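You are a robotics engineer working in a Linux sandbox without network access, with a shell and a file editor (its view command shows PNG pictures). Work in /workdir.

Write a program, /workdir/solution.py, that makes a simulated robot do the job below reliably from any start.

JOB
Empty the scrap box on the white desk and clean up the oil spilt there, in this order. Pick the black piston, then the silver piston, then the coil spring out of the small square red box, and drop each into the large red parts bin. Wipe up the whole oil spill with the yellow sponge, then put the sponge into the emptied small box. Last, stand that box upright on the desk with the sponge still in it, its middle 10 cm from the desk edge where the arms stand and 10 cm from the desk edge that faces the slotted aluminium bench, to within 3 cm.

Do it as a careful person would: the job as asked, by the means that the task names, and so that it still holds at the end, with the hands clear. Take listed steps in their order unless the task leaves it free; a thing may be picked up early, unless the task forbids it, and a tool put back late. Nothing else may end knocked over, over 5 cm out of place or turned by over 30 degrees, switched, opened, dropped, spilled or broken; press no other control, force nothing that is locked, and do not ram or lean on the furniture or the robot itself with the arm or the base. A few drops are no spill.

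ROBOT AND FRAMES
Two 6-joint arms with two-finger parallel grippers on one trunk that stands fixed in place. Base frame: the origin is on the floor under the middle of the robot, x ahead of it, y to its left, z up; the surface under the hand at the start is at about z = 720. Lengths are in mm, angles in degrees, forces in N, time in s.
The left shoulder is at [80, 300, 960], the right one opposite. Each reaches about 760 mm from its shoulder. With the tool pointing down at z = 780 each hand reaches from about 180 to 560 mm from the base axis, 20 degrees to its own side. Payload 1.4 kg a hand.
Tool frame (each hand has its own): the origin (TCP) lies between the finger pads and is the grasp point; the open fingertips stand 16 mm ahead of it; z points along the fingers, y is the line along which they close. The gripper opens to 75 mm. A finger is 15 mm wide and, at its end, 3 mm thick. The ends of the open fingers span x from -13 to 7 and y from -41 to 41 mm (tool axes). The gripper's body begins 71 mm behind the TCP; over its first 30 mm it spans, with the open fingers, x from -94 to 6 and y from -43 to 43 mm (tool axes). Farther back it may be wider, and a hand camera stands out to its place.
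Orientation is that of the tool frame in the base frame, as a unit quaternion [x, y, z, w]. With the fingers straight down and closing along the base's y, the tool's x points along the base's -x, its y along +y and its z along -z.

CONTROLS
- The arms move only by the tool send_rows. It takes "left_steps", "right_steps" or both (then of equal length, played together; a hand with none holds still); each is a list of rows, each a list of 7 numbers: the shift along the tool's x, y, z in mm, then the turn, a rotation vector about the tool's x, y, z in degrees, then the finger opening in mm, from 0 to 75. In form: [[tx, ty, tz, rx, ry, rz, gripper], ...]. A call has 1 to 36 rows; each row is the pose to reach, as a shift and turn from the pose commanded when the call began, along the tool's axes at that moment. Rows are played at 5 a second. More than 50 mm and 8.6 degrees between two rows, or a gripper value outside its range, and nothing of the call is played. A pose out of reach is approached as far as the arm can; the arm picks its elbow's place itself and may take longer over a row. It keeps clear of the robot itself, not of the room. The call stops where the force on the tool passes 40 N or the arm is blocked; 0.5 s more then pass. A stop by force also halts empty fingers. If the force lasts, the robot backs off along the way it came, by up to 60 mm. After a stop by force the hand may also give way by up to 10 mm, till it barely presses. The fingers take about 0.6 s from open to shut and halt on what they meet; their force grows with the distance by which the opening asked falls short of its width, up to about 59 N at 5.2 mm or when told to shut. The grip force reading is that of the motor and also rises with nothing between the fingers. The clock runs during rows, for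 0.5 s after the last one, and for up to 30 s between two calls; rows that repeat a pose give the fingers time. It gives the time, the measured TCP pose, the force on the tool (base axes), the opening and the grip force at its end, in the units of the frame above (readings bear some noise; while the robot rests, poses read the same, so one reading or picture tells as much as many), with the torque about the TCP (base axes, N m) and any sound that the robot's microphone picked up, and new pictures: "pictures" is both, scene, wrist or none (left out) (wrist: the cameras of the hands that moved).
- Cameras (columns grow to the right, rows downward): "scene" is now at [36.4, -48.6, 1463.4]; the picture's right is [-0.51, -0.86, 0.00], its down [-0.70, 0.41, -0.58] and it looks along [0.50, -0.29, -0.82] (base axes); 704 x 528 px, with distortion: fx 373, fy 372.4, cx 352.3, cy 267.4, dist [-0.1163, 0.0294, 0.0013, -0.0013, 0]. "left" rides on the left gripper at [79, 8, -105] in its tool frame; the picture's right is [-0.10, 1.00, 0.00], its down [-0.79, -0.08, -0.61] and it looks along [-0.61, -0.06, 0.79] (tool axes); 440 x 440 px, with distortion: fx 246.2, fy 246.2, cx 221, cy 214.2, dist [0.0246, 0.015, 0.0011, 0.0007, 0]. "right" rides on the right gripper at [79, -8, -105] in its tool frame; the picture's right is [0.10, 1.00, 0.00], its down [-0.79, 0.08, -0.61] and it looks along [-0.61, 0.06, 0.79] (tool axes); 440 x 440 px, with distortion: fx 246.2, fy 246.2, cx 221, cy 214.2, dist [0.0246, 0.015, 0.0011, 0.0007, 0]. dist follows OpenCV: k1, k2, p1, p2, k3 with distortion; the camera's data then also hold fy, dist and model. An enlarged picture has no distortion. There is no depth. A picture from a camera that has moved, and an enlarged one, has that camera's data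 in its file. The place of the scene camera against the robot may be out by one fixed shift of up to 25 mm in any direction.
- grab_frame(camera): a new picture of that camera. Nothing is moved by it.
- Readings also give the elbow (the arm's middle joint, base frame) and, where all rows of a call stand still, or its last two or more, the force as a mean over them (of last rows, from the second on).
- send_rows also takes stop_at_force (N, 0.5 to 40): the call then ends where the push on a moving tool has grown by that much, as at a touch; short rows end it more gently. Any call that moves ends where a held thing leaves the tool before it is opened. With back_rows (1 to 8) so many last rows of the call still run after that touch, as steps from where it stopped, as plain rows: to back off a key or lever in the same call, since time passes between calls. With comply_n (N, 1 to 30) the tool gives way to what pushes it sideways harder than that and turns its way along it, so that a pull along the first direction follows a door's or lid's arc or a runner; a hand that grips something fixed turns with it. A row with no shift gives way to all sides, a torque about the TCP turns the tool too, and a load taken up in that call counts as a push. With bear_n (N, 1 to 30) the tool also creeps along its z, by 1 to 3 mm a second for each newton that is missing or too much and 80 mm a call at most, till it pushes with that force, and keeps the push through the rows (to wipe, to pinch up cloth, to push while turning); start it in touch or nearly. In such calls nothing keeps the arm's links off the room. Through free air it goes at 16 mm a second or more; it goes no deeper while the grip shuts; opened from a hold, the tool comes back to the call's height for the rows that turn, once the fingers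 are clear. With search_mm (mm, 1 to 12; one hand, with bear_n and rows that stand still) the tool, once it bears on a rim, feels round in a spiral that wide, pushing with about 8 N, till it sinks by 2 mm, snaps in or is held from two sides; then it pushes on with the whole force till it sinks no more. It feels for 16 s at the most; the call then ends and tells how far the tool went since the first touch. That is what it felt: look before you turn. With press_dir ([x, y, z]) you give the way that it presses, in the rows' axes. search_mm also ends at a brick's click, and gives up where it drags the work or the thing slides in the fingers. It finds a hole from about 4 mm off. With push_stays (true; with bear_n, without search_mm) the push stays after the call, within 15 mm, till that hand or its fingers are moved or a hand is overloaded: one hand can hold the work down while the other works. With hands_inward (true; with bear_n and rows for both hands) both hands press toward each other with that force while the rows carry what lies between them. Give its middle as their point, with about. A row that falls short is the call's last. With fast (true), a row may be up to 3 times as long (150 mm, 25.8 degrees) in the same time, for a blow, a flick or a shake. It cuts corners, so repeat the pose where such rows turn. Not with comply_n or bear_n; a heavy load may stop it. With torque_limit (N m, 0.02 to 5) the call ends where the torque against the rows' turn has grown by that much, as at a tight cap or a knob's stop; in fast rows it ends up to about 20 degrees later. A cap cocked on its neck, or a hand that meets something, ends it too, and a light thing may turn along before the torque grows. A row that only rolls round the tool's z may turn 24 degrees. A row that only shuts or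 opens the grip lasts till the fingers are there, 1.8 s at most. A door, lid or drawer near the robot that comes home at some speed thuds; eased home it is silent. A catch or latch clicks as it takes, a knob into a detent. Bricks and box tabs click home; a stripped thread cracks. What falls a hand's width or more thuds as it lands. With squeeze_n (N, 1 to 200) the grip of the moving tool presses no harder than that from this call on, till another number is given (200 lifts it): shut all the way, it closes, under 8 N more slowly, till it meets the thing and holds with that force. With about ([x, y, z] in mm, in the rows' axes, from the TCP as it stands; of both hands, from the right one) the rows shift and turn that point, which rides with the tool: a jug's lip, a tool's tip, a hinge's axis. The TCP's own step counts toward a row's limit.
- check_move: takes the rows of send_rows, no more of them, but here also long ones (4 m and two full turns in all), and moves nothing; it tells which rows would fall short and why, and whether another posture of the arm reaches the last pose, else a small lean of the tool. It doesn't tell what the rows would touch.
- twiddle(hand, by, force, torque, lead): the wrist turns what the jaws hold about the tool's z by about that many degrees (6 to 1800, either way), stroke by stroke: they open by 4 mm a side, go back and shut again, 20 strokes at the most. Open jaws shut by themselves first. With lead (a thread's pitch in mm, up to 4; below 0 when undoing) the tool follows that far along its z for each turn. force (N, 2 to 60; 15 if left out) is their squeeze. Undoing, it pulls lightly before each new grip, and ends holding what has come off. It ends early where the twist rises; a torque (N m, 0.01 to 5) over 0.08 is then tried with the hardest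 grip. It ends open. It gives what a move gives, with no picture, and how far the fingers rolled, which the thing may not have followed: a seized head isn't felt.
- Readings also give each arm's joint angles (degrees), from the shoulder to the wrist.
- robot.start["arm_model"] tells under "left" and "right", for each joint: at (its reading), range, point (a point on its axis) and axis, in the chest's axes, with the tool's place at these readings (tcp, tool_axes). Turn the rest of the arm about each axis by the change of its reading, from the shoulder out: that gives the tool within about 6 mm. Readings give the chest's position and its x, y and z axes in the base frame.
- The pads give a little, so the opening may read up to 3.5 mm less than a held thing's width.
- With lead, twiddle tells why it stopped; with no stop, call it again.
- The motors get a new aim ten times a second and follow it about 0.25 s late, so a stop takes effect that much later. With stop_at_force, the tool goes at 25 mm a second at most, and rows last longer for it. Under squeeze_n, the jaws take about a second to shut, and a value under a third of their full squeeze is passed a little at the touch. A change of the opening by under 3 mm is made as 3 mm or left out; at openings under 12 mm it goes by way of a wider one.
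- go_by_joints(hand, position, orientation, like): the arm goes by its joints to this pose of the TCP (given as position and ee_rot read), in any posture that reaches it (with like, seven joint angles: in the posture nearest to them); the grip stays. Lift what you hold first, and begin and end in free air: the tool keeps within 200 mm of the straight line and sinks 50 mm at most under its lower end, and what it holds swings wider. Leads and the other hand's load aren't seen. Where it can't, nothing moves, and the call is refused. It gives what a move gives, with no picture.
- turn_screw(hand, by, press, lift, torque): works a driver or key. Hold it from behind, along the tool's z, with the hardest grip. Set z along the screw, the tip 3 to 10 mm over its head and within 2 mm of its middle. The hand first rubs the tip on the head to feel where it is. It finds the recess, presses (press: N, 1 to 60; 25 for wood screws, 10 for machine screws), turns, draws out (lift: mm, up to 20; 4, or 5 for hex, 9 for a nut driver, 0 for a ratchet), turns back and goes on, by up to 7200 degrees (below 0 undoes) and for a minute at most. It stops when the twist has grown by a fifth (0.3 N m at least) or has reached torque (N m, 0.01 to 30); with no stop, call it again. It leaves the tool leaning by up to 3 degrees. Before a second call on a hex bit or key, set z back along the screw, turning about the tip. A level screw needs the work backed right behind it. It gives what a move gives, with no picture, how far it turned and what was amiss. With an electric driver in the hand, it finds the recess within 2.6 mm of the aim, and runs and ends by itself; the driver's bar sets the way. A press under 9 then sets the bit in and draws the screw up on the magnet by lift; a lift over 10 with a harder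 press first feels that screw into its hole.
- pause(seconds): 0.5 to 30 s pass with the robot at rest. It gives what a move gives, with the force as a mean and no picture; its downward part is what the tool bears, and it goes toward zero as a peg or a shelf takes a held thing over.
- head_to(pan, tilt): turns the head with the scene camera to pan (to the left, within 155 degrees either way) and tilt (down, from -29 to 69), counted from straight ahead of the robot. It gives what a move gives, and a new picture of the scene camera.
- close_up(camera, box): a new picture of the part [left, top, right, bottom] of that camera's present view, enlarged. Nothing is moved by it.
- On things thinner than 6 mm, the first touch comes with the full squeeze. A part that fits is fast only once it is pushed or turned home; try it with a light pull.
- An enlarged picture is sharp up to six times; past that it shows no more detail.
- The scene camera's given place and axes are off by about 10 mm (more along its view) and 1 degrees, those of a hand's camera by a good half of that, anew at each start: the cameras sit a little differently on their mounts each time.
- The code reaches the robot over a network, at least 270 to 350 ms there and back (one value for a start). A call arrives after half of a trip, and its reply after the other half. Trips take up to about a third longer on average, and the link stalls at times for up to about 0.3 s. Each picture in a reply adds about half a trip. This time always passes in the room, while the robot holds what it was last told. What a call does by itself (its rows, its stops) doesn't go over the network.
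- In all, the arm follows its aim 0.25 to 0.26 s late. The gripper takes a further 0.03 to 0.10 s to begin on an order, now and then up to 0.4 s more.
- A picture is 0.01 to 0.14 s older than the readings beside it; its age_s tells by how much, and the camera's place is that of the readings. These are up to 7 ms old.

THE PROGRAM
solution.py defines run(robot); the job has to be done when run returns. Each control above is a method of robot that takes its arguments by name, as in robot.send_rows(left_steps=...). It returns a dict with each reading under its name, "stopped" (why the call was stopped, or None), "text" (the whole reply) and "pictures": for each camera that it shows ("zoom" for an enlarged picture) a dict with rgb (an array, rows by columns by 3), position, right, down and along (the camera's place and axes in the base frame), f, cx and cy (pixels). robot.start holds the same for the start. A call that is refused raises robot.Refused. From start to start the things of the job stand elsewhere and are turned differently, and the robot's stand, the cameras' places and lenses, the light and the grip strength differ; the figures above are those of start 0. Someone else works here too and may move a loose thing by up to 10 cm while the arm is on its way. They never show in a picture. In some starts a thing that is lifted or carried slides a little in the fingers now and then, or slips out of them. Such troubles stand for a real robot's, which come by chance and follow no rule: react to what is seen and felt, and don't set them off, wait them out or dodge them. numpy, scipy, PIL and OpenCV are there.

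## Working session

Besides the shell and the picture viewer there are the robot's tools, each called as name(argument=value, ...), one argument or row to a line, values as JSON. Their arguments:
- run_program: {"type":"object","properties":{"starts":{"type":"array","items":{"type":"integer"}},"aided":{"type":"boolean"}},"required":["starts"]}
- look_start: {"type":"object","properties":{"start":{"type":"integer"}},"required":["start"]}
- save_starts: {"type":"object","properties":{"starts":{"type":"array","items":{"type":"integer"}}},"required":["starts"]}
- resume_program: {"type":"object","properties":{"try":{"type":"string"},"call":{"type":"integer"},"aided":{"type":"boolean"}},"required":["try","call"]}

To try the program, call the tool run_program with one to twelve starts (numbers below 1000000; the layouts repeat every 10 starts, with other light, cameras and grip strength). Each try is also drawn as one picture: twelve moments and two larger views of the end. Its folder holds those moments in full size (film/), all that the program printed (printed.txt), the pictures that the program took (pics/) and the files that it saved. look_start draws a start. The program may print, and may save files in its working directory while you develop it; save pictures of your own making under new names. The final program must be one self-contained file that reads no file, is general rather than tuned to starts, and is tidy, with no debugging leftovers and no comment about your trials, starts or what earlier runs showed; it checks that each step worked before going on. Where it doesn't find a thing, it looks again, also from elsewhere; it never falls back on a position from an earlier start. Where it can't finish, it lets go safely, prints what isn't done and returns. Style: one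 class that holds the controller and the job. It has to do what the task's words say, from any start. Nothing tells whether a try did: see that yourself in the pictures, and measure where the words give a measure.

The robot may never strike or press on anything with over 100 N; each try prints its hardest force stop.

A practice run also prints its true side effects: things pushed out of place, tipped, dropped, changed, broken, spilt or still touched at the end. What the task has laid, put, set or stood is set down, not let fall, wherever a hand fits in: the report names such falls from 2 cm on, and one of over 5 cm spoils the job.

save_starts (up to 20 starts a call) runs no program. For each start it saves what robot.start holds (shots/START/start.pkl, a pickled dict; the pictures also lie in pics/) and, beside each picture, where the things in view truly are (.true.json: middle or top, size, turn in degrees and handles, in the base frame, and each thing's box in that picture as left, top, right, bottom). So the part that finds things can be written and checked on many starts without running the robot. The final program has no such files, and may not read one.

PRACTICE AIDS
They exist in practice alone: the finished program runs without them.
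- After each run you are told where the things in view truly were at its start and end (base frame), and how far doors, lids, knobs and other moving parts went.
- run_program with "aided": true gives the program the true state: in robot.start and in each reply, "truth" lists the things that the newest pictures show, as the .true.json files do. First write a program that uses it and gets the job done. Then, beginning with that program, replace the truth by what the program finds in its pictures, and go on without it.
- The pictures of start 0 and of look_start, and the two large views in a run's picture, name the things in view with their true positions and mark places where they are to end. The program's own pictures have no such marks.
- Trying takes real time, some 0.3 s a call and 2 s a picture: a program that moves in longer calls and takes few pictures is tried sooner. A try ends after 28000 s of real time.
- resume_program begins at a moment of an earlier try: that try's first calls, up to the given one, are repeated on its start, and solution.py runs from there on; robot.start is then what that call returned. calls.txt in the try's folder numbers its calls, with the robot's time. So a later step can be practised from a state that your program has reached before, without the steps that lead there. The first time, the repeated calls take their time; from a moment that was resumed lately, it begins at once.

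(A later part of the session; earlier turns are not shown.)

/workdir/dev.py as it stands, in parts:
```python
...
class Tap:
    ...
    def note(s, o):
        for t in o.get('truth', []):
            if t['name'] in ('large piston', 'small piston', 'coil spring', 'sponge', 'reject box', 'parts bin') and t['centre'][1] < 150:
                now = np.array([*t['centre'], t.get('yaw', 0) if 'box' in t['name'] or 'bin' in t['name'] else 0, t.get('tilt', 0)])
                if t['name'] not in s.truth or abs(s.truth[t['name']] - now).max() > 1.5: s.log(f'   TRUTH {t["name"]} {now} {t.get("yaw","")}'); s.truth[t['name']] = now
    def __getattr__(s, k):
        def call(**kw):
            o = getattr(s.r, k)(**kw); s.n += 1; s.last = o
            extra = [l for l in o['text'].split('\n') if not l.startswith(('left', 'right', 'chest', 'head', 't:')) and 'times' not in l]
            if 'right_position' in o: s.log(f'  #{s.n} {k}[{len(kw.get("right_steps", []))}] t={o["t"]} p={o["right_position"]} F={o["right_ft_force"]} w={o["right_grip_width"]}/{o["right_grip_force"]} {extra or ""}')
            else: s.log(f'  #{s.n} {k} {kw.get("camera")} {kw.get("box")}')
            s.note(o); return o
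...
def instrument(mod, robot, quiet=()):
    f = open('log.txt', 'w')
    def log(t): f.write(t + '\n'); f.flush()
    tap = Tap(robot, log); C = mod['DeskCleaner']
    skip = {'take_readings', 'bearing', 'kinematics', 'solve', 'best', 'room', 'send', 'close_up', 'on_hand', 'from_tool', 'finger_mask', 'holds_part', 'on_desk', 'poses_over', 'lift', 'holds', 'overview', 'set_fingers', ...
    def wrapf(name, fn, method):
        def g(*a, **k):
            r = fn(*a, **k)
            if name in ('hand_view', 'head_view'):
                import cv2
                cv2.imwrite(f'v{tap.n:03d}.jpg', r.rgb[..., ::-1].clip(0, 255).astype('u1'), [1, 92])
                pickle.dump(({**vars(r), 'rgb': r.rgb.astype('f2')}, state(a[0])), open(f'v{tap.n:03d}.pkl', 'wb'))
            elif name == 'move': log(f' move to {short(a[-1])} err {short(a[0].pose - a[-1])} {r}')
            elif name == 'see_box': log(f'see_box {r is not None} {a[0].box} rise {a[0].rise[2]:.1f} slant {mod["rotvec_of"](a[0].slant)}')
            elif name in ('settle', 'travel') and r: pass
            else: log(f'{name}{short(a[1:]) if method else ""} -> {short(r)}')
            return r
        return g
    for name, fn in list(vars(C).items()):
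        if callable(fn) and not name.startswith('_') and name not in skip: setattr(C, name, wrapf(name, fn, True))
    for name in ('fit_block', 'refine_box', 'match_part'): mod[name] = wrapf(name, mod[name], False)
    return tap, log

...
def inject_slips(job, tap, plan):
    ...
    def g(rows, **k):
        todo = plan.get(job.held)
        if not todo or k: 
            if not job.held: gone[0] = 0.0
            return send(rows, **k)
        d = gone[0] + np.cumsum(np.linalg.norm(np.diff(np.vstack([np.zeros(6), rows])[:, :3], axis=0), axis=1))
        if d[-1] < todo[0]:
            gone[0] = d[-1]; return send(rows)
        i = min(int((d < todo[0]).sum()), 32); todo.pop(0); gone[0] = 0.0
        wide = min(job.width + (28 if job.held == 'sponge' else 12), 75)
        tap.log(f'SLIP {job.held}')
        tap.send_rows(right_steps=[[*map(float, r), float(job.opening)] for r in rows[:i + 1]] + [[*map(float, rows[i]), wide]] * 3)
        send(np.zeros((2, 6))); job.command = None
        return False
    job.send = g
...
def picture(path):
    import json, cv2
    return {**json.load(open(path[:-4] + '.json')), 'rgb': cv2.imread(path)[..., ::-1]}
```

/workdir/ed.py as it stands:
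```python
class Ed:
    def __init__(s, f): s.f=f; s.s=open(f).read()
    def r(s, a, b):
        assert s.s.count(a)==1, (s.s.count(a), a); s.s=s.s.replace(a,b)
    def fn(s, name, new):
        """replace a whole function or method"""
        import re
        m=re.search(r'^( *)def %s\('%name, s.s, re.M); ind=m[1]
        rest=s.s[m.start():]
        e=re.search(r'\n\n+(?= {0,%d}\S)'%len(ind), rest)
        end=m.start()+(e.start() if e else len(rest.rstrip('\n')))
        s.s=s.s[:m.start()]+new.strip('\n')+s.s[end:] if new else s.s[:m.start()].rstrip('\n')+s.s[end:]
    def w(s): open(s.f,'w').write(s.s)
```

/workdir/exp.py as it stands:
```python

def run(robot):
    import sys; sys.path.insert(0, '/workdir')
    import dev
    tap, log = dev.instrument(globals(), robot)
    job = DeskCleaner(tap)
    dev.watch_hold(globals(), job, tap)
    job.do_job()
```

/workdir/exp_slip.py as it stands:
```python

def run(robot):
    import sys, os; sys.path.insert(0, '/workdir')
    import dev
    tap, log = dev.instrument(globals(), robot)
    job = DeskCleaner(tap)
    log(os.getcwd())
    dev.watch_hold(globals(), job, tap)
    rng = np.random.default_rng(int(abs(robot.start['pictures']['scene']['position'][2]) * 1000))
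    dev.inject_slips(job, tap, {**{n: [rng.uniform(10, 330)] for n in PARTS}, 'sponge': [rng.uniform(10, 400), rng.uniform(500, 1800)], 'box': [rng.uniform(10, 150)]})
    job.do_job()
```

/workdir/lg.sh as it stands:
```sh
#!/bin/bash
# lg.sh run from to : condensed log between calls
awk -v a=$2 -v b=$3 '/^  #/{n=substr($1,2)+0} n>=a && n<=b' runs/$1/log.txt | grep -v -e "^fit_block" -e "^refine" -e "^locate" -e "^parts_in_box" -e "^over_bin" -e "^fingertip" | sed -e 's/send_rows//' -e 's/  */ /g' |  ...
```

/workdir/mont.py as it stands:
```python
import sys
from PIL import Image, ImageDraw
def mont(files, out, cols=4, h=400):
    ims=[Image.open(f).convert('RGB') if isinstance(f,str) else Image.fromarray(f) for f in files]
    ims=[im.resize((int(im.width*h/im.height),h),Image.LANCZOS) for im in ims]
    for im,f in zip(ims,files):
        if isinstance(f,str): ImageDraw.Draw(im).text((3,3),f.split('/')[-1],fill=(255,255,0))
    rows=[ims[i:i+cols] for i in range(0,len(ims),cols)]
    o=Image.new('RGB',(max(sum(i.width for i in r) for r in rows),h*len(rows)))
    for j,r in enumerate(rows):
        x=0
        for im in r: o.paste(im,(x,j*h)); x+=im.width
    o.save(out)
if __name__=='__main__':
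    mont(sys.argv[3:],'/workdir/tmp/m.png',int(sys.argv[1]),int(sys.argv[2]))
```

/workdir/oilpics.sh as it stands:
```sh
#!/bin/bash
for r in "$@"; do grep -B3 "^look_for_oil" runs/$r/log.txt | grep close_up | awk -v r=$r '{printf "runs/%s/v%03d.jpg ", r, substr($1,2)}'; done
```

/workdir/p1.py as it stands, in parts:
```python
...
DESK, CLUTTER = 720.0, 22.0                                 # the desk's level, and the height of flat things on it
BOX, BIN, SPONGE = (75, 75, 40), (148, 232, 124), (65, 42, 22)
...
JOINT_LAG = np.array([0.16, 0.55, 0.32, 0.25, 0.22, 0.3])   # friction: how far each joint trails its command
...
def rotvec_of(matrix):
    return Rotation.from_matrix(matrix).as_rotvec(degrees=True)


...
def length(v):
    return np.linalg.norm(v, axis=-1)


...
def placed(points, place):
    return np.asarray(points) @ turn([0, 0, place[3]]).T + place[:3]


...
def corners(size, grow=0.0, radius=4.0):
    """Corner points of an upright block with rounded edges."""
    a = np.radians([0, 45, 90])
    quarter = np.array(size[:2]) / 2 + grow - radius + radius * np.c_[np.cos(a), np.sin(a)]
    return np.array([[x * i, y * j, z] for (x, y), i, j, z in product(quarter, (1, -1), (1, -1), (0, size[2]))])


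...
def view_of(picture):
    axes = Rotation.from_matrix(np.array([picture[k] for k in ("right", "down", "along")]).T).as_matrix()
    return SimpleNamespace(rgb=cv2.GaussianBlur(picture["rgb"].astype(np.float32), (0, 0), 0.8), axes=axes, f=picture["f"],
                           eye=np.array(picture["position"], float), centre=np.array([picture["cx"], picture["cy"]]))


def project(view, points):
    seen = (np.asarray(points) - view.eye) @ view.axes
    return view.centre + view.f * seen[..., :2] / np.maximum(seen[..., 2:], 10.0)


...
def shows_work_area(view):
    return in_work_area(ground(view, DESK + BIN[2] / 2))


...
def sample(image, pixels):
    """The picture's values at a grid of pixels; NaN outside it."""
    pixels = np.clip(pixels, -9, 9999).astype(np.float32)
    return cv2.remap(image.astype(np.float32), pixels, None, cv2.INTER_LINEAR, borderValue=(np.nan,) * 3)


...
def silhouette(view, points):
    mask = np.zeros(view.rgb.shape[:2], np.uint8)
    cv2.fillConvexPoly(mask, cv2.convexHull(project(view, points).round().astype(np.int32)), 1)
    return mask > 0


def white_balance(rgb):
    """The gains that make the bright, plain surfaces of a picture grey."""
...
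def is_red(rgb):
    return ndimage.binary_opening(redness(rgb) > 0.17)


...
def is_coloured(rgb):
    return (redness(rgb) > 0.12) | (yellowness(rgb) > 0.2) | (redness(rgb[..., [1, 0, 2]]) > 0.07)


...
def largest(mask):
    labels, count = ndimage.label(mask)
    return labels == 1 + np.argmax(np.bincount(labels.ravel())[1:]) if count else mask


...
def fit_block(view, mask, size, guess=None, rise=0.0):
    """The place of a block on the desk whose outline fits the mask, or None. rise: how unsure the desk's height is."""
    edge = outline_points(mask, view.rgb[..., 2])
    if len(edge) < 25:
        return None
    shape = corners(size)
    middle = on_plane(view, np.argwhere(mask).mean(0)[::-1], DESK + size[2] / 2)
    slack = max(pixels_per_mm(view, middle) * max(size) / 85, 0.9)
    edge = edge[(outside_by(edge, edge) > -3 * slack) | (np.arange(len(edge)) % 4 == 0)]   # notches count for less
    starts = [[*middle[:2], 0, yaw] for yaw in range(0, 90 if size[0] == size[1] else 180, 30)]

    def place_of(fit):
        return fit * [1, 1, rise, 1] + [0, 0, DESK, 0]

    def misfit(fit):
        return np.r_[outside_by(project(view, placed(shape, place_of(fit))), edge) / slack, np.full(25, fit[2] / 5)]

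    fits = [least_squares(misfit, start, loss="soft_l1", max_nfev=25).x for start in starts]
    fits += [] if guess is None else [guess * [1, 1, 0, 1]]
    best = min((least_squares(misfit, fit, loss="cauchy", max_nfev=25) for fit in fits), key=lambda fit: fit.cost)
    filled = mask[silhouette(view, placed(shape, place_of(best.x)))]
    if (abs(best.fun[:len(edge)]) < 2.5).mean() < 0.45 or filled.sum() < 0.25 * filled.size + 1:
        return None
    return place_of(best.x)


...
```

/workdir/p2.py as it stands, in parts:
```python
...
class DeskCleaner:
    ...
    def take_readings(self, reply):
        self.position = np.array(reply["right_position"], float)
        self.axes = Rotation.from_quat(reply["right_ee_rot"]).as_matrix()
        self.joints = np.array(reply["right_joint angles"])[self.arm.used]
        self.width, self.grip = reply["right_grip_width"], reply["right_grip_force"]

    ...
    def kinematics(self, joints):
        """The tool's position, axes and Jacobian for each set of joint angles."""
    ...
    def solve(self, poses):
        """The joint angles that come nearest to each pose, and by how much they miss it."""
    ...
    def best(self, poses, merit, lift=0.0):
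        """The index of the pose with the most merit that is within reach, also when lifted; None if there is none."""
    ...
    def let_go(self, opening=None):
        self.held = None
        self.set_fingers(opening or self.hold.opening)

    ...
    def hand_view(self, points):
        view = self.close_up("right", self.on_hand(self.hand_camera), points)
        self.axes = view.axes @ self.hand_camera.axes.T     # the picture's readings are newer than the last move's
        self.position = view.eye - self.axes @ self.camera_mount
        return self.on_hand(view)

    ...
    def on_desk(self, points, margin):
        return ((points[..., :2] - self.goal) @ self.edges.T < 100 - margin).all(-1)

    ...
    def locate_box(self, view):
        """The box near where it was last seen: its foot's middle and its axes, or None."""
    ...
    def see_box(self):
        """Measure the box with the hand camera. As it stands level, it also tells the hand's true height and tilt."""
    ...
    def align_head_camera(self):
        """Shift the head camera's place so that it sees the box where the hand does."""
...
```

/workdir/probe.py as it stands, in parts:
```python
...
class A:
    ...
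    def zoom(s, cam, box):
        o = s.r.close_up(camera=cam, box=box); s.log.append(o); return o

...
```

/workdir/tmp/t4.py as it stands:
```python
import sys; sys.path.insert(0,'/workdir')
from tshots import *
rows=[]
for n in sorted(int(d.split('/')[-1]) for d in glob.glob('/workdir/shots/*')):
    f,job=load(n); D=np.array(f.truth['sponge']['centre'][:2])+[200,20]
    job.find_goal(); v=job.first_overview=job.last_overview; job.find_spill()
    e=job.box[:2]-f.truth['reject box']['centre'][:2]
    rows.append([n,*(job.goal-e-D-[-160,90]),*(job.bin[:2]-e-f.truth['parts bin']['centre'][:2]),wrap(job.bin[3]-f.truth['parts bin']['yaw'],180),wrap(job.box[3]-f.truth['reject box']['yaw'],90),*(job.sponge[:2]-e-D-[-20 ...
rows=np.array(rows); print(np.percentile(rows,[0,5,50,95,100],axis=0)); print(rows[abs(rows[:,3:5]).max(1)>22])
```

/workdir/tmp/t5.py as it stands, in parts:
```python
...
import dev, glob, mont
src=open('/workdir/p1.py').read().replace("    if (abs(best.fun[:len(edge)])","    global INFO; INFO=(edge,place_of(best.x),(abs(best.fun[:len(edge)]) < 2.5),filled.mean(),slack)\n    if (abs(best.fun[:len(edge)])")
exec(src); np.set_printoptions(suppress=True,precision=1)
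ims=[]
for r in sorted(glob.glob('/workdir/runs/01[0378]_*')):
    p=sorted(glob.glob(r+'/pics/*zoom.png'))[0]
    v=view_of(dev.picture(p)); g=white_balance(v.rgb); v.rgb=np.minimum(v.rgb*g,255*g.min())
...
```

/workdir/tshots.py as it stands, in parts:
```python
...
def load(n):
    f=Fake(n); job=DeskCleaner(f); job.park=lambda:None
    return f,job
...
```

```bash
cd /workdir && python3 summ.py runs/019_*; n=$(grep -B8 "^pick_sponge" runs/019_start104/log.txt | grep "^  #" | tail -1 | awk '{print substr($1,2)}'); bash lg.sh 019_start104 $((n-5)) $((n+40)) 150 | grep -v -e free_spots -e plan_set -e survey -e box_near; python3 mont.py 5 240 $(bash oilpics.sh 019_start104 | cut -d' ' -f1-4) runs/019_start104/v$(printf %03d $n).jpg
```

```text
019_start102 182 P D - P D - MOVED#78:box[4. 1. 0.] P D - B down STOP#121:left S W sits MOVED#146:box[-33. -42.   0.] L sits L B down
019_start104 191 P D - P D - P D - S STOP#94:left STOP#97:left W STOP#110:left STOP#113:left W STOP#119:left STOP#122:left W STOP#128:left STOP#131:left W STOP#137:left STOP#140:left W STOP#146:left STOP#149:left W STOP#155:left STOP#158:left W STOP#164:left STOP#167:left W STOP#173:left STOP#176:left W STOP#182:left STOP#185:left W down
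 #87 [9] t=226.7 p=[315.7, -168.4, 762.7] F=[-0.2, 0.4, 2.8] w=52.2/0.0 
 move to [ 315.8 -168.1 766.2 3.5 16. 0. ] err [-0.1 -0.3 0.8 0. -0. 0.1] True
 #88 close_up right [108, 43, 328, 263]
sight_sponge() -> [ 320.9 -168.2 719.4 183.3]
home_in([ 315. -168.4 744.2 4.1 16. 0. ], [ 319.5 -168. 720. 184.1], fn, ([ 0. 0. 55. 0. 0. 0.], [ 0. 0. 22. 0. 0. 0.])) -> [ 316.5 -168.5 743.6 3.3 1
 #89 [9] t=230.3 p=[316.3, -168.1, 739.1] F=[-0.4, 1.8, 2.6] w=52.2/0.1 
 TRUTH reject box [ 337. -243. 740. -172. 0.] -172.0
 move to [ 316.5 -168.5 743.6 3.3 16. 0. ] err [-0.2 0.4 -0.3 0. -0.2 -0.1] True
 #90 [2] t=232.0 p=[315.8, -168.3, 738.2] F=[-1.7, -0.2, 2.3] w=18.4/7.9 
take_hold(sponge, [ 320.9 -168.2 719.4 183.3], <(24, 3)>) -> True
 #91 [8] t=234.7 p=[315.7, -168.6, 756.2] F=[-0.4, 0.9, -2.4] w=18.4/7.6 
 TRUTH sponge [ 319. -170. 746. 0. 0.] 
 INHAND sponge [-0.4 -2.1 10.6]
 move to [ 315.8 -168.3 760.4 3.3 16.1 0.1] err [-0.1 -0.3 0. -0.1 0.2 0.1] True
 #92 close_up right [128, 101, 305, 279]
sponge_in_hand() -> <(440, 440)>
pick_sponge() -> True
plan_strokes() -> ((<(2, 6)>, <(2, 6)>, <(2, 6)>, <(2, 6)>), [])
 #93 [19] t=242.1 p=[318.1, -112.3, 757.1] F=[-1.3, -0.8, 0.5] w=18.4/7.0 
 TRUTH sponge [ 322. -118. 747. 0. 0.] 
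 INHAND sponge [-4.4 0.6 11.4]
 move to [ 318. -112.4 761.9 -61.3 15.8 -0.1] err [ 0.1 0.1 -0.6 0.2 -0.1 0.2] True
 #94 [18] t=245.4 p=[321.2, -112.7, 741.3] F=[0.1, 0.8, -0.1] w=18.4/7.9 ['stopped in row 10 (right hand): the held thing left the tool; the commanded
 TRUTH sponge [ 323. -118. 733. 0. 0.] 
 INHAND sponge [-3.3 0.6 9.4]
 move to [412.7 -60.5 736.9 -61.3 15.8 -0.1] err [-91.5 -52.2 8.6 2.2 0.5 -13.2] False
 #95 [12] t=248.8 p=[325.7, -107.1, 754.4] F=[0.8, 1.4, -2.1] w=18.4/7.0 
 TRUTH sponge [ 330. -113. 744. 0. 0.] 
 INHAND sponge [-4.7 0.5 11.8]
 move to [ 318. -112.4 761.9 -61.3 15.8 -0.1] err [ 7.7 5.3 -3.3 -0.4 -0.2 2.4] True
 #96 [8] t=251.3 p=[324.0, -137.4, 757.6] F=[1.1, 2.0, -2.6] w=18.4/7.3 
 TRUTH sponge [ 327. -141. 747. 0. 0.] 
 INHAND sponge [-2. 0.9 11.4]
 move to [ 325.8 -136. 761.9 -61.3 15.8 -0.1] err [-1.8 -1.4 -0.1 0.1 0.1 -0.2] True
 #97 [18] t=254.4 p=[323.0, -138.1, 740.7] F=[-0.1, 1.0, 0.8] w=18.4/7.4 ['stopped in row 9 (right hand): the held thing left the tool; the commanded 
 TRUTH sponge [ 325. -144. 732. 0. 0.] 
 INHAND sponge [-3.9 0.5 9.9]
 move to [424. -82.1 736.9 -61.3 15.8 -0.1] err [-101. -56. 8. 1.6 0. -12.5] False
 #98 [11] t=257.6 p=[331.3, -132.1, 753.7] F=[0.7, 0.2, -2.9] w=18.4/7.7 
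 TRUTH sponge [ 335. -137. 743. 0. 0.] 
 INHAND sponge [-3.5 0.5 11.8]
 move to [ 325.8 -136. 761.9 -61.3 15.8 -0.1] err [ 5.5 3.9 -4. -0.2 -0.1 1.7] True
 #99 [8] t=260.1 p=[363.4, -143.4, 759.1] F=[-3.3, -1.3, 1.3] w=18.4/7.3 
 TRUTH sponge [ 366. -147. 750. 0. 0.] 
 INHAND sponge [-2.2 0.5 9.9]
 move to [ 363.3 -143.3 761.9 -61.3 15.8 -0.1] err [ 0.1 -0.1 1.4 -0.1 0.2 0.3] True
 #100 [16] t=264.3 p=[432.4, -106.3, 737.8] F=[-5.3, -3.0, 3.9] w=18.4/7.5 
 TRUTH sponge [ 435. -112. 731. 0. 0.] 
 INHAND sponge [-4.5 -0.3 8. ]
 move to [ 437. -102.9 736.9 -61.3 15.8 -0.1] err [-4.6 -3.4 5.1 -0.1 -0.2 -1.4] True
 #101 [15] t=268.2 p=[364.2, -143.8, 755.9] F=[1.5, 1.1, -1.9] w=18.4/7.2 
 TRUTH sponge [ 366. -147. 746. 0. 0.] 
 INHAND sponge [-1.3 0.1 10.5]
 move to [ 363.3 -143.3 761.9 -61.3 15.8 -0.1] err [ 0.9 -0.5 -1.8 -0.2 0. -0.3] True
 #102 [10] t=271.2 p=[447.3, -123.5, 758.7] F=[-5.0, -1.6, 0.5] w=18.4/7.5 
 TRUTH sponge [ 449. -126. 749. 0. 0.] 
 INHAND sponge [-0.7 0.2 10.1]
 move to [ 448.7 -124.3 761.9 -61.3 15.8 -0.1] err [-1.4 0.8 1. 0.1 0.1 -0.1] True
 #103 [16] t=275.4 p=[390.1, -157.7, 737.6] F=[4.4, 1.4, 1.1] w=18.4/7.6 
 TRUTH sponge [ 394. -160. 731. 0. 0.] 
 INHAND sponge [-2.2 1.9 7.5]
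 move to [ 375.1 -164.7 736.9 -61.3 15.8 -0.1] err [15. 7. 4.9 -0. 0.3 3.5] True
 #104 [14] t=279.1 p=[446.4, -127.2, 751.1] F=[-0.7, -1.2, -2.1] w=18.4/7.0 
 TRUTH sponge [ 449. -132. 740. 0. 0.] 
 INHAND sponge [-2.7 0.1 12.1]
 move to [ 448.7 -124.3 761.9 -61.3 15.8 -0.1] err [-2.3 -2.9 -6.6 -0.2 0.2 -1.1] True
 #105 [7] t=281.5 p=[446.3, -127.3, 753.6] F=[2.6, 1.5, -2.1] w=18.4/7.1 
 TRUTH sponge [ 449. -132. 743. 0. 0.] 
 INHAND sponge [-2.8 0.2 11.6]
 move to [ 446.4 -127.2 761.9 -61.5 16. -1.2] err [-0.1 -0.1 -4.1 0. 0. 0.2] True
wipe() -> None
overviews() -> <generator object DeskCleaner.overviews at 0x7efe6328ab40>
 #106 [24] t=287.8 p=[355.6, -477.1, 763.1] F=[-2.6, 3.9, 1.1] w=18.4/7.6 
 TRUTH sponge [ 357. -476. 752. 0. 0.] 
 INHAND sponge [ 2.7 1.8 10.8]
 move to [ 357. -477.8 768.9 -61.4 15.8 -0.1] err [-1.4 0.7 -1.6 0.4 -0.4 -0.4] True
 #107 close_up scene [169, 140, 562, 435]
 #108 close_up scene [268, 256, 385, 344]
look_for_oil() -> None
plan_strokes() -> ((<(2, 6)>, <(2, 6)>), [])
 #109 [26] t=297.0 p=[317.2, -121.7, 757.8] F=[-1.7, 0.1, 2.1] w=18.4/7.6 
 TRUTH sponge [ 321. -127. 748. 0. 0.] 
 INHAND sponge [-4.1 0.3 11. ]
 move to [ 318. -120.2 761.9 -56.9 15.8 -0.1] err [-0.8 -1.5 0.1 -0.3 -0.1 -0.1] True
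 #110 [18] t=300.2 p=[317.6, -122.6, 740.8] F=[0.1, 0.5, 1.3] w=18.4/7.6 ['stopped in row 10 (right hand): the held thing left the tool; the commanded
 TRUTH sponge [ 320. -128. 732. 0. 0.] 
 INHAND sponge [-3.7 0.6 9.9]
 move to [408.5 -61.3 736.4 -56.9 15.8 -0.1] err [-90.9 -61.3 8.6 1.7 -0.2 -12.2] False
 #111 [11] t=303.3 p=[323.9, -116.5, 754.4] F=[1.2, -0.9, -2.0] w=18.4/7.3 
 TRUTH sponge [ 328. -122. 744. 0. 0.] 
 INHAND sponge [-4.3 0.1 11.7]
 move to [ 318. -120.2 761.9 -56.9 15.8 -0.1] err [ 5.9 3.7 -3.3 -0.8 -0. 2. ] True
 #112 [7] t=305.7 p=[324.6, -124.8, 758.5] F=[0.9, 1.1, -2.8] w=18.4/7.3 
 TRUTH sponge [ 327. -129. 748. 0. 0.] 
 INHAND sponge [-2.3 -0.5 11.3]
 move to [ 322.5 -127.1 761.9 -56.9 15.8 -0.1] err [2.1 2.3 0.8 0.1 0. 0.5] True
 #113 [18] t=308.9 p=[321.8, -126.1, 741.1] F=[-0.6, 0.3, 0.4] w=18.4/7.6 ['stopped in row 10 (right hand): the held thing left the tool; the commande
 TRUTH sponge [ 324. -133. 732. 0. 0.] 
 INHAND sponge [-4.6 -0.2 10.7]
 move to [413. -68.1 736.4 -56.9 15.8 -0.1] err [-91.2 -58. 8.9 1.4 -0.2 -13. ] False
 #114 [11] t=312.0 p=[329.8, -122.6, 754.8] F=[0.0, -0.2, -2.3] w=18.4/6.9 
 TRUTH sponge [ 333. -127. 744. 0. 0.] 
 INHAND sponge [-2.8 -0.2 11.8]
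 move to [ 322.5 -127.1 761.9 -56.9 15.8 -0.1] err [ 7.3 4.5 -2.9 -0.4 0. 2.3] True
wipe() -> None
overviews() -> <generator object DeskCleaner.overviews at 0x7efe6328ab40>
 #115 [22] t=318.1 p=[355.9, -376.7, 763.5] F=[-2.6, 1.6, 1.0] w=18.4/7.2 
 TRUTH sponge [ 357. -377. 754. 0. 0.] 
 INHAND sponge [1.3 0.8 9.4]
 move to [ 356.9 -377.8 768.9 -60.4 15.8 -0.1] err [-1. 1.1 -1.2 0.6 -0.5 -0.5] True
 #116 close_up scene [169, 140, 562, 435]
 #117 close_up scene [268, 256, 385, 344]
look_for_oil() -> None
plan_strokes() -> ((<(2, 6)>, <(2, 6)>), [])
 #118 [22] t=326.7 p=[317.2, -119.9, 756.8] F=[0.4, 0.0, 1.9] w=18.4/6.9 
 TRUTH sponge [ 321. -126. 747. 0. 0.] 
 INHAND sponge [-4.8 -0.2 11.2]
 move to [ 318. -120.2 761.9 -56.9 15.8 -0.1] err [-0.8 0.3 -0.9 -0.2 -0.2 0.2] True
 #119 [18] t=329.8 p=[317.5, -120.9, 740.6] F=[-0.9, 0.1, 1.1] w=18.4/7.1 ['stopped in row 10 (right hand): the held thing left the tool; the commande
 TRUTH sponge [ 320. -127. 732. 0. 0.] 
 INHAND sponge [-4.3 0.3 9.9]
 move to [408.5 -61.3 735.9 -56.9 15.8 -0.1] err [-91. -59.6 8.9 1.6 -0.2 -12.2] False
 #120 [11] t=332.9 p=[324.8, -114.8, 754.5] F=[1.0, 0.9, -2.9] w=18.4/7.2 
 TRUTH sponge [ 329. -120. 744. 0. 0.] 
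 INHAND sponge [-4.1 0.3 11.8]
 move to [ 318. -120.2 761.9 -56.9 15.8 -0.1] err [ 6.8 5.4 -3.2 -0.4 -0.1 2.1] True
 #121 [7] t=335.3 p=[323.7, -126.4, 759.2] F=[0.9, 2.6, -2.3] w=18.4/7.6 
 TRUTH sponge [ 327. -131. 749. 0. 0.] 
 INHAND sponge [-3.2 0.1 11.2]
 move to [ 322.4 -127. 761.9 -56.9 15.8 -0.1] err [ 1.3 0.6 1.5 -0. 0. 0.3] True
 #122 [18] t=338.5 p=[319.8, -128.9, 740.8] F=[-1.1, -0.6, 0.9] w=18.4/7.6 ['stopped in row 10 (right hand): the held thing left the tool; the command
 TRUTH sponge [ 322. -135. 732. 0. 0.] 
 INHAND sponge [-4.1 0.3 10.1]
 move to [413. -68.1 735.9 -56.9 15.8 -0.1] err [-93.2 -60.8 9.1 1.2 -0.2 -13. ] False
 #123 [11] t=341.5 p=[328.8, -123.6, 754.2] F=[1.3, -0.1, -2.8] w=18.4/7.3 
 TRUTH sponge [ 332. -128. 744. 0. 0.] 
 INHAND sponge [-3. -0.1 11.2]
 move to [ 322.4 -127. 761.9 -56.9 15.8 -0.1] err [ 6.4 3.4 -3.5 -0.4 -0. 2.2] True
wipe() -> None
overviews() -> <generator object DeskCleaner.overviews at 0x7efe6328ab40>
 #124 [26] t=348.3 p=[357.6, -476.0, 765.1] F=[-2.5, 3.1, 1.5] w=18.4/7.5 
 TRUTH sponge [ 359. -475. 754. 0. 0.] 
 INHAND sponge [ 2.7 1.7 10.8]
 move to [ 357. -477.8 768.9 -61.4 15.8 -0.1] err [ 0.6 1.8 0.4 0.3 -0. -0.3] True
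 #125 close_up scene [169, 140, 562, 435]
 #126 close_up scene [268, 256, 385, 344]
look_for_oil() -> None
plan_strokes() -> ((<(2, 6)>, <(2, 6)>), [])
 #127 [26] t=357.5 p=[318.2, -118.9, 759.1] F=[-0.2, -0.2, 1.8] w=18.4/7.4 
 TRUTH sponge [ 322. -124. 749. 0. 0.] 
 INHAND sponge [-3.9 0.3 11.3]
 move to [ 318. -120.2 761.9 -56.9 15.8 -0.1] err [ 0.2 1.3 1.4 -0.2 -0.2 0.2] True
 #128 [18] t=360.6 p=[317.7, -120.1, 740.8] F=[0.3, 0.1, 1.2] w=18.4/7.6 ['stopped in row 10 (right hand): the held thing left the tool; the commanded
 TRUTH sponge [ 320. -126. 732. 0. 0.] 
 INHAND sponge [-4. 0.3 10.1]
 move to [408.5 -61.3 735.4 -56.9 15.8 -0.1] err [-90.8 -58.8 9.6 2. -0.4 -12.4] False
 #129 [11] t=363.8 p=[324.5, -115.0, 753.9] F=[1.0, 1.1, -2.9] w=18.4/7.0 
 TRUTH sponge [ 328. -120. 743. 0. 0.] 
 INHAND sponge [-3.5 -0.2 12. ]
 move to [ 318. -120.2 761.9 -56.9 15.8 -0.1] err [ 6.5 5.2 -3.8 -0.4 -0.2 2. ] True
 #130 [7] t=366.1 p=[324.1, -125.9, 759.2] F=[1.1, 2.7, -1.8] w=18.4/7.2 
 TRUTH sponge [ 327. -130. 749. 0. 0.] 
 INHAND sponge [-2.5 0. 11.1]
 move to [ 322. -126.4 761.9 -56.9 15.8 -0.1] err [ 2.1 0.5 1.5 -0.2 0.3 0.6] True
 #131 [18] t=369.2 p=[319.6, -127.8, 740.8] F=[0.7, -0.9, 1.5] w=18.4/7.6 ['stopped in row 10 (right hand): the held thing left the tool; the commande
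 TRUTH sponge [ 322. -134. 732. 0. 0.] 
 INHAND sponge [-4.3 0.4 10.2]
 move to [412.5 -67.4 735.4 -56.9 15.8 -0.1] err [-92.9 -60.4 9.6 1.2 -0.1 -13. ] False
 #132 [11] t=372.4 p=[328.1, -121.9, 753.7] F=[0.0, -0.4, -3.1] w=18.4/7.2 
 TRUTH sponge [ 332. -127. 743. 0. 0.] 
 INHAND sponge [-3.8 0.1 11.9]
 move to [ 322. -126.4 761.9 -56.9 15.8 -0.1] err [ 6.1 4.5 -4. -0.3 -0. 1.9] True
wipe() -> None
overviews() -> <generator object DeskCleaner.overviews at 0x7efe6328ab40>
```

View /workdir/tmp/m.png

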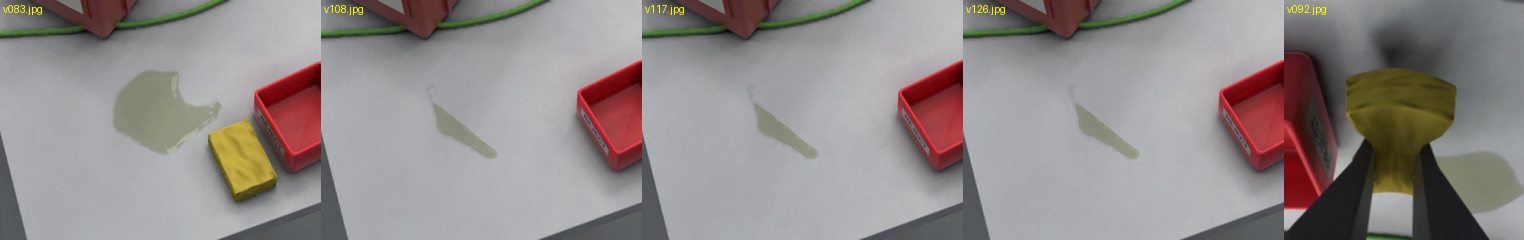

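```bash
cd /workdir && cat > tmp/t6.py <<'EOF'
import sys; sys.path.insert(0,'/workdir')
import dev, glob, json
src=open('/workdir/p1.py').read().replace("    if (abs(best.fun[:len(edge)])","    global INFO; INFO=(edge,place_of(best.x),(abs(best.fun[:len(edge)]) < 2.5),filled.mean(),slack)\n    if (abs(best.fun[:len(edge)])")
exec(src); np.set_printoptions(suppress=True,precision=2,linewidth=200)
runs={int(r.split('start')[-1]):r for r in sorted(glob.glob('/workdir/runs/01[02378]_*'))}
for rise in (0,3,10):
  rows=[]
  for n,r in runs.items():
    T={x['name']:x for x in json.load(open(f'/workdir/shots/{n%10}/pics/000_scene.true.json'))['things']}
    p=sorted(glob.glob(r+'/pics/*zoom.png'))[0]
    v=view_of(dev.picture(p)); g=white_balance(v.rgb); v.rgb=np.minimum(v.rgb*g,255*g.min())
    red=is_red(v.rgb)&shows_work_area(v); fit_block(v,largest(red),BIN,rise=rise); a=INFO
    fit_block(v,largest(red&~silhouette(v,placed(corners(BIN,6),a[1]))),BOX,rise=rise); b=INFO
    v.eye[2]+=DESK-a[1][2]; c=fit_block(v,largest(red&~silhouette(v,placed(corners(BIN,6),a[1]*[1,1,0,1]+[0,0,DESK,0]))),BOX)
    rows.append([n,*(a[1][:3]-[*T['parts bin']['centre'][:2],DESK]),a[2].mean(),*(b[1][:3]-[*T['reject box']['centre'][:2],DESK]),b[2].mean(),*(c[:2]-T['reject box']['centre'][:2]),INFO[2].mean()])
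  rows=np.array(rows); print(rise); print(np.percentile(rows,[0,50,100],axis=0)); print(rows.std(0)); print(rows[rows[:,0]==108])
EOF
python3 tmp/t6.py; python3 - <<'EOF'
import glob,pickle,sys
sys.path.insert(0,'/workdir')
for r in sorted(glob.glob('/workdir/runs/01[079]_*')):
    print(r[-8:],pickle.load(open(sorted(glob.glob(r+'/v*.pkl'))[-1],'rb'))[1]['head_shift'].round(),end='; ')
EOF
```

```text
0
[[  1.   -37.34 -27.12   0.     0.42 -32.37 -25.82   0.     0.66 -32.37 -25.82   0.66]
 [ 32.5    7.24  -3.08   0.     0.87   0.    -0.77   0.     1.     0.    -0.77   1.  ]
 [109.    40.67  36.38   0.     0.98  27.68  33.97   0.     1.    27.68  33.97   1.  ]]
[41.38 19.25 15.42  0.    0.1  16.54 14.23  0.    0.1  16.54 14.23  0.1 ]
[[108.   -37.34  24.16   0.     0.42 -32.37  17.62   0.     0.69 -32.37  17.62   0.69]]
3
[[  1.   -12.62 -26.98 -38.69   0.82 -16.52 -30.05 -47.44   0.97 -17.88 -25.17   0.87]
 [ 32.5    7.84  -4.05  -4.9    0.9    4.34  -6.68 -12.29   1.     1.76  -2.87   1.  ]
 [109.    37.34  33.63   9.58   1.    37.45  30.41  -2.08   1.    32.67  29.39   1.  ]]
[41.38 15.03 15.41 11.35  0.05 15.46 14.47 11.38  0.01 14.47 14.33  0.03]
[[108.    -9.07  15.58 -38.69   0.85 -10.23   2.61 -45.24   1.   -13.48   4.79   1.  ]]
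10
[[  1.   -10.77 -26.94 -39.75   0.83 -12.42 -31.15 -49.34   0.97 -16.81 -25.39   0.9 ]
 [ 32.5    8.2   -4.17  -6.52   0.92   7.87  -8.41 -19.98   1.     2.25  -3.99   1.  ]
 [109.    39.27  33.31  11.66   1.    40.27  26.89  -4.97   1.    33.65  28.83   1.  ]]
[41.38 14.57 15.52 12.85  0.05 15.07 14.27 10.79  0.01 14.18 14.46  0.02]
[[108.    -7.99  15.58 -39.75   0.86  -8.96   1.76 -47.81   1.   -12.96   4.44   1.  ]]
0_start1 [-17.   4.  14.]; _start10 [18.  0. -2.]; _start11 [-12. -25.  -1.]; _start12 [-14.  23.  -9.]; _start13 [-11.  12.   3.]; _start14 [-14.  19.   8.]; _start17 [ -6. -11.  10.]; 0_start6 [4. 9. 6.]; 0_start8 [-27.  10.  16.]; 0_start9 [-15.  -1.   2.]; _start20 [11. 15. -1.]; _start36 [-3. -1.  1.]; _start41 [11. 23. 23.]; _start43 [18.  8. -7.]; _start55 [-19.   5.  -9.]; _start88 [ 5.  8. -6.]; start102 [ 12. -10.   7.]; start104 [-22. -17.  -9.]; 
```

```bash
cd /workdir && cat > tmp/e.py <<'EOF'
import sys; sys.path.insert(0,'/workdir')
from ed import Ed
e=Ed('p2.py')
e.r('''            found_bin = fit_block(view, largest(red), BIN)
            if found_bin is None:
                continue
''','''            found_bin = fit_block(view, largest(red), BIN, rise=0.0 if self.first_overview else 3.0)
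            if found_bin is None:
                continue
            if self.first_overview is None:                 # the bin's size in the picture tells the camera's true height
                self.first_overview = view
                self.shift_head_camera([0, 0, DESK - found_bin[2]])
                found_bin[2] = DESK
''')
e.r('''    def on_hand(self, view):''','''    def shift_head_camera(self, shift):
        self.head_shift += shift
        self.first_overview.eye += shift

    def on_hand(self, view):''')
e.r('self.head_shift = self.head_shift + by_hand[:3] - (found[0] + again[0]) / 2','self.shift_head_camera(by_hand[:3] - (found[0] + again[0]) / 2)')
e.r('''        self.first_overview = self.last_overview
        self.align_head_camera()
        self.first_overview.eye += self.head_shift
''','''        self.align_head_camera()
''')
e.r('''        rgb = np.nan_to_num(sample(self.last_overview.rgb, project(self.last_overview, grid)))
        desk, light = self.on_desk(grid, 0), rgb.mean(-1)
        if self.first_overview is not None:                 # the arm may hide what was bare at first
            first = np.nan_to_num(sample(self.first_overview.rgb, project(self.first_overview, grid)))
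            light = np.maximum(light, first.mean(-1))
        bare = desk & ~is_coloured(rgb) &''','''        first, last = (np.nan_to_num(sample(view.rgb, project(view, grid))) for view in (self.first_overview, self.last_overview))
        desk = self.on_desk(grid, 0)
        light = np.maximum(first.mean(-1), last.mean(-1))   # the arm may hide what was bare at first
        bare = desk & ~is_coloured(last) &''')
e.fn('send','''
    def send(self, rows, **options):
        """Play the rows. Returns why they were stopped, or None."""
        reply = self.robot.send_rows(right_steps=[[*map(float, row), float(self.opening)] for row in rows], **options)
        self.take_readings(reply)
        if reply["stopped"]:
            self.command = None
        return reply["stopped"]
''')
e.fn('move','''
    def follow(self, steps):
        """Go along the poses of one call, leading each joint by its friction lag. Returns why that failed, or None."""
        joints, _ = self.solve(np.vstack([self.pose, steps]))
        lags = [np.zeros(6) if self.command is None else self.command - joints[0]]
        for change in np.diff(joints, axis=0):
            lags.append(np.clip(lags[-1] + 10 * change, -JOINT_LAG, JOINT_LAG))
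        position, axes, jacobian = self.kinematics(joints + lags)
        stop = self.send(np.c_[(position - position[0]) @ axes[0], rotvec_of(axes[0].T @ axes)][1:])
        behind = np.r_[position[-1] - self.position, rotvec_of(axes[-1] @ self.axes.T)]
        if stop or length(behind[:3]) > 30:
            self.command = None
            return stop or "the hand is held up"
        sag = np.linalg.solve(jacobian[-1], behind) - lags[-1]
        self.command = joints[-1] + lags[-1] - (sag if self.command is None else sag.clip(-JOINT_LAG, JOINT_LAG) / 2)
        return None

    def move(self, *poses, speed=150.0, restarts=3):
        """Go smoothly through the poses. False if the arm was stopped on the way."""
        path = np.array([self.pose, *poses])
        legs = np.diff(path, axis=0)
        times = np.r_[0, np.cumsum(np.maximum(length(legs[:, :3]) / speed, abs(legs[:, 3:]).sum(1) / 27) + 1e-3)]
        share = np.r_[np.linspace(0, 1, int(times[-1] * 5) + 6), 1, 1]
        clock = times[-1] * share ** 2 * (3 - 2 * share)
        steps = np.array([np.interp(clock, times, column) for column in path.T]).T
        for first in range(1, len(steps), 36):
            stop = self.follow(steps[first:first + 36])
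            if stop:                                        # the robot may also stop for a lost load that is still there
                now = clock[length((steps - self.pose)[:, :3]).argmin()]
                go_on = restarts > 0 and "left the tool" in stop and self.grips()
                return go_on and self.move(*path[1:][times[1:] >= now], speed=speed, restarts=restarts - 1)
        return True
''')
e.r('''            if self.send(np.zeros((2, 6)), squeeze_n=squeeze):''','''            if not self.send(np.zeros((2, 6)), squeeze_n=squeeze):''')
e.fn('holds','''
    def grips(self):
        """Whether the fingers' readings fit the thing that they took."""
        return {None: False, "sponge": self.grip > 2, "box": 0.6 < self.width < 15}.get(self.held, 3 < self.width < 26)

    def holds(self):
        """Whether the hand holds something. If it has lost its load, the fingers open again."""
        if self.held and not self.grips():
            self.let_go()
        return self.held is not None
''')
e.r('''    def locate_box(self, view):
        """The box near where''','''    def locate_box(self, view, within=45):
        """The box near where''')
e.r('red &= silhouette(view, placed(corners(BOX, 45), self.box))','red &= silhouette(view, placed(corners(BOX, within), self.box))')
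e.r('def see_box(self):','def see_box(self, margin=14):')
e.r('''        view = self.hand_view(placed(corners(BOX, 14), self.box))
        found = self.locate_box(view)
''','''        view = self.hand_view(placed(corners(BOX, margin), self.box))
        found = self.locate_box(view, margin + 30)
''')
e.r('''                before, view = self.box, self.see_box()
                if view is None:
                    break
                if length((self.box - before)[:2]) < 10:
                    return view
''','''                before, view = self.box, self.see_box()
                if view and length((self.box - before)[:2]) < 10:
                    return view
                if not (view or self.see_box(margin=70)):
                    break
''')
e.w()
EOF
python3 tmp/e.py; sed -i "s/skip = {'take_readings',/skip = {'grips', 'follow', 'overviews', 'take_readings',/" dev.py
python3 - <<'EOF'
s=open('/workdir/dev.py').read()
s=s.replace("job.command = None\n        return False","job.command = None\n        return 'the held thing left the tool'")
s=s.replace("s.n += 1; s.last = o\n","s.n += 1; s.last = o\n            if o.get('stopped'): s.log('STOPPED ' + repr(o['stopped']))\n")
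open('/workdir/dev.py','w').write(s)
EOF
python3 tmp/t4.py; cat p1.py p2.py exp.py > solution.py
```

```text
[[   0.     -7.     -6.51    1.36   -7.53   -1.97   -3.95   -4.98   -0.12 -122.39   36.16  353.      1.      0.98    0.87]
 [   3.95   -5.16   -5.03    4.1    -5.54   -1.68   -2.48   -3.95    0.28 -121.38   37.64  356.95    1.05    0.99    0.89]
 [  49.5    -1.     -0.65    8.47    0.11   -0.14   -0.57   -1.58    2.27 -118.06   39.76  374.      1.11    1.      0.92]
 [  85.05    3.89    3.1    12.82    6.61    1.2     1.24    0.84    4.19 -114.41   42.31  386.      1.15    1.      0.95]
 [  89.     10.28    8.     16.18    9.83    1.75    2.02    2.47    5.   -111.64   44.13  396.      1.18    1.02    0.99]]
[]
```

run_program(
  starts=[104,108],
  aided=true,
)

```text
start 104: the program ran to its end; ended at 369 s after 143 calls; force stops 0; side effects: none; picture: runs/020_start104/film.png
truly, at the start (base frame, mm): large piston middle [348.0, -223.0, 735.0], turned -173.0 degrees; parts bin middle [622.0, -133.0, 784.0], turned -141.0 degrees; small piston middle [319.0, -260.0, 735.0], turned -173.0 degrees; coil spring middle [352.0, -256.0, 732.0], turned -173.0 degrees; sponge middle [320.0, -170.0, 731.0]; reject box middle [334.0, -241.0, 740.0], turned -173.0 degrees; white desk top [520.0, -150.0, 720.0], turned -180.0 degrees; wide-bore barrel middle [436.0, 614.0, 816.0], turned 42.0 degrees; cap pusher middle [655.0, 417.0, 840.0], slid to 0.0 (shut 0.0, open 74.0); space bar middle [551.0, -520.0, 744.0], slid to -0.0 (shut 0.0, open 2.0); barrel tray middle [380.0, 670.0, 805.0], turned -180.0 degrees
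truly, at the end (base frame, mm): large piston middle [711.0, -190.0, 735.0], turned -141.0 degrees; parts bin middle [622.0, -133.0, 784.0], turned -141.0 degrees; small piston middle [678.0, -107.0, 732.0], turned 12.0 degrees; coil spring middle [663.0, -108.0, 733.0], turned -120.0 degrees; sponge middle [356.0, -69.0, 735.0]; reject box middle [356.0, -68.0, 740.0], turned -172.0 degrees; white desk top [520.0, -150.0, 720.0], turned -180.0 degrees; space bar middle [551.0, -520.0, 744.0], slid to -0.0 (shut 0.0, open 2.0); sticky note middle [476.0, -659.0, 744.0], turned -89.0 degrees; laptop middle [569.0, -545.0, 736.0], turned -93.0 degrees; wide-bore barrel middle [324.0, 614.0, 816.0], turned 116.0 degrees; narrow-bore barrel middle [380.0, 614.0, 816.0], turned 79.0 degrees; wide-bore barrel middle [436.0, 614.0, 816.0], turned 42.0 degrees; escape key middle [654.0, -403.0, 744.0], slid to -0.0 (shut 0.0, open 2.0); cap pusher middle [655.0, 417.0, 840.0], slid to 0.0 (shut 0.0, open 74.0); enter key middle [585.0, -649.0, 744.0], slid to -0.0 (shut 0.0, open 2.0)
truly, parts that move: cap pusher slides from 0 (shut) to 74 (open) mm: 0 at the start, 0 to 0 on the way, 0 at the end; space bar slides from 0 (shut) to 2 (open) mm: -0 at the start, -0 to -0 on the way, -0 at the end; escape key slides from 0 (shut) to 2 (open) mm: -0 at the start, -0 to -0 on the way, -0 at the end; enter key slides from 0 (shut) to 2 (open) mm: -0 at the start, -0 to -0 on the way, -0 at the end
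The job is done.

start 108: the program ran to its end; ended at 365 s after 151 calls; force stops 0; side effects: none; picture: runs/020_start108/film.png
truly, at the start (base frame, mm): large piston middle [445.0, -304.0, 735.0], turned 81.0 degrees; parts bin middle [743.0, -130.0, 782.0], turned 147.0 degrees; small piston middle [418.0, -266.0, 735.0], turned 81.0 degrees; coil spring middle [413.0, -299.0, 732.0], turned 81.0 degrees; sponge middle [420.0, -170.0, 731.0]; reject box middle [432.0, -286.0, 740.0], turned 81.0 degrees; white desk top [620.0, -150.0, 720.0], turned -180.0 degrees; narrow-bore barrel middle [480.0, 614.0, 816.0], turned 79.0 degrees; wide-bore barrel middle [536.0, 614.0, 816.0], turned 42.0 degrees; space bar middle [651.0, -520.0, 744.0], slid to -0.0 (shut 0.0, open 2.0); network cable middle [636.0, -78.0, 727.0]; cap pusher middle [755.0, 417.0, 840.0], slid to 0.0 (shut 0.0, open 74.0); barrel tray middle [480.0, 670.0, 805.0], turned -180.0 degrees; escape key middle [754.0, -403.0, 744.0], slid to -0.0 (shut 0.0, open 2.0); laptop middle [669.0, -545.0, 736.0], turned -93.0 degrees; sticky note middle [576.0, -659.0, 744.0], turned -89.0 degrees
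truly, at the end (base frame, mm): parts bin middle [743.0, -130.0, 782.0], turned 147.0 degrees; small piston middle [760.0, -207.0, 730.0], turned -98.0 degrees; sponge middle [457.0, -72.0, 735.0]; reject box middle [459.0, -72.0, 740.0], turned 73.0 degrees; white desk top [620.0, -150.0, 720.0], turned -180.0 degrees; cap pusher middle [755.0, 417.0, 840.0], slid to 0.0 (shut 0.0, open 74.0); space bar middle [651.0, -520.0, 744.0], slid to -0.0 (shut 0.0, open 2.0); sticky note middle [576.0, -659.0, 744.0], turned -89.0 degrees
truly, parts that move: space bar slides from 0 (shut) to 2 (open) mm: -0 at the start, -0 to -0 on the way, -0 at the end; cap pusher slides from 0 (shut) to 74 (open) mm: 0 at the start, 0 to 0 on the way, 0 at the end; escape key slides from 0 (shut) to 2 (open) mm: -0 at the start, -0 to -0 on the way, -0 at the end; enter key slides from 0 (shut) to 2 (open) mm: -0 at the start, -0 to -0 on the way, -0 at the end; laptop lid turns from 0 (shut) to 130 (open) degrees: 112 at the start, 112 to 112 on the way, 112 at the end
The job is done.
```

```bash
cd /workdir && python3 summ.py runs/020_*; grep -h -A4 STOPPED runs/020_*/log.txt | grep -v -e TRUTH -e INHAND | cut -c1-150 | head -12; cat > tmp/t7.py <<'EOF'
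import glob,pickle,sys,json,re,numpy as np
sys.path.insert(0,'/workdir'); np.set_printoptions(suppress=True,precision=1)
for r in sorted(glob.glob('/workdir/runs/01[079]_*')+glob.glob('/workdir/runs/020_*')):
    n=int(r.split('start')[-1]); T={x['name']:x for x in json.load(open(f'/workdir/shots/{n%10}/pics/000_scene.true.json'))['things']}
    G=np.array(T['sponge']['centre'][:2])+[40,110]
    s=pickle.load(open(sorted(glob.glob(r+'/v*.pkl'))[-1],'rb'))[1]; t=open(r+'/log.txt').read()
    b=np.array(re.findall(r'TRUTH reject box \[(.*)\]',t)[-1].split()[:2],float)
    print(r[-8:],'goal err',s['goal']-G,'box err',b-G,'edge angles',np.degrees(np.arctan2(s['edges'][:,1],s['edges'][:,0])))
EOF
python3 tmp/t7.py
```

```text
020_start104 143 P D - P D - P D - S W sits L B down
020_start108 151 P D - P D - P D - STOP#100:left S W sits L B down
STOPPED 'stopped in row 2 (right hand): the held thing left the tool; the commanded pose is now the measured one'
  #100 send_rows[2] t=225.7 p=[417.1, -161.8, 745.9] F=[-1.0, -0.6, 2.7] w=18.1/7.8 ['stopped in row 2 (right hand): the held thing left the tool; the
  #101 send_rows[2] t=226.9 p=[417.3, -161.5, 746.4] F=[0.0, 0.3, 1.2] w=18.1/7.0 
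take_hold(sponge, [ 423.7 -160.9  723.7  184.9], <(24, 3)>) -> True
  #102 send_rows[8] t=229.4 p=[415.6, -162.0, 762.0] F=[0.0, -0.5, -2.6] w=18.1/6.7 
0_start1 goal err [ 1.5 -4.4] box err [ 2. -3.] edge angles [180.  90.]
_start10 goal err [ 1.7 -0.2] box err [  6. -10.] edge angles [180.  90.]
_start11 goal err [ 2.2 -4.3] box err [ -40. -223.] edge angles [180.  90.]
_start12 goal err [1.1 1.8] box err [  0. -12.] edge angles [180.  90.]
_start13 goal err [ 0.  -3.1] box err [  0. -11.] edge angles [-179.5   90. ]
_start14 goal err [ 0.6 -3.6] box err [ -6. -10.] edge angles [180.   89.5]
_start17 goal err [ 0.6 -2.1] box err [ 2. -7.] edge angles [180.   89.5]
0_start6 goal err [-0.1 -1.9] box err [-4.  0.] edge angles [-179.5   89.5]
0_start8 goal err [-4.7 -4.4] box err [ -5. -13.] edge angles [-178.5   91. ]
0_start9 goal err [ 3.  -7.3] box err [ 10. -13.] edge angles [179.5  89.5]
_start20 goal err [-1.2 -4. ] box err [  1. -10.] edge angles [-179.   91.]
_start36 goal err [-2.8 -2. ] box err [-5.  3.] edge angles [-179.5   90.5]
_start41 goal err [ 3.1 -5.3] box err [ 4. -6.] edge angles [179.5  89. ]
_start43 goal err [ 4.7 -1.5] box err [ 5. -9.] edge angles [-179.5   90. ]
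_start55 goal err [0.4 0.8] box err [-3. -3.] edge angles [180.  90.]
_start88 goal err [ 1.5 -2.4] box err [  4. -12.] edge angles [180.   89.5]
start102 goal err [0.5 3.3] box err [ 0. -9.] edge angles [180.   90.5]
start104 goal err [-1.2 -2. ] box err [ -23. -183.] edge angles [-179.5   91. ]
start104 goal err [-1.3 -2. ] box err [-3. -8.] edge angles [-179.5   91. ]
start108 goal err [-0.7  0.9] box err [ -1. -12.] edge angles [-179.   91.]
```

```bash
cd /workdir && cat p1.py p2.py exp_slip.py > solution.py
```

```text
(no output)
```

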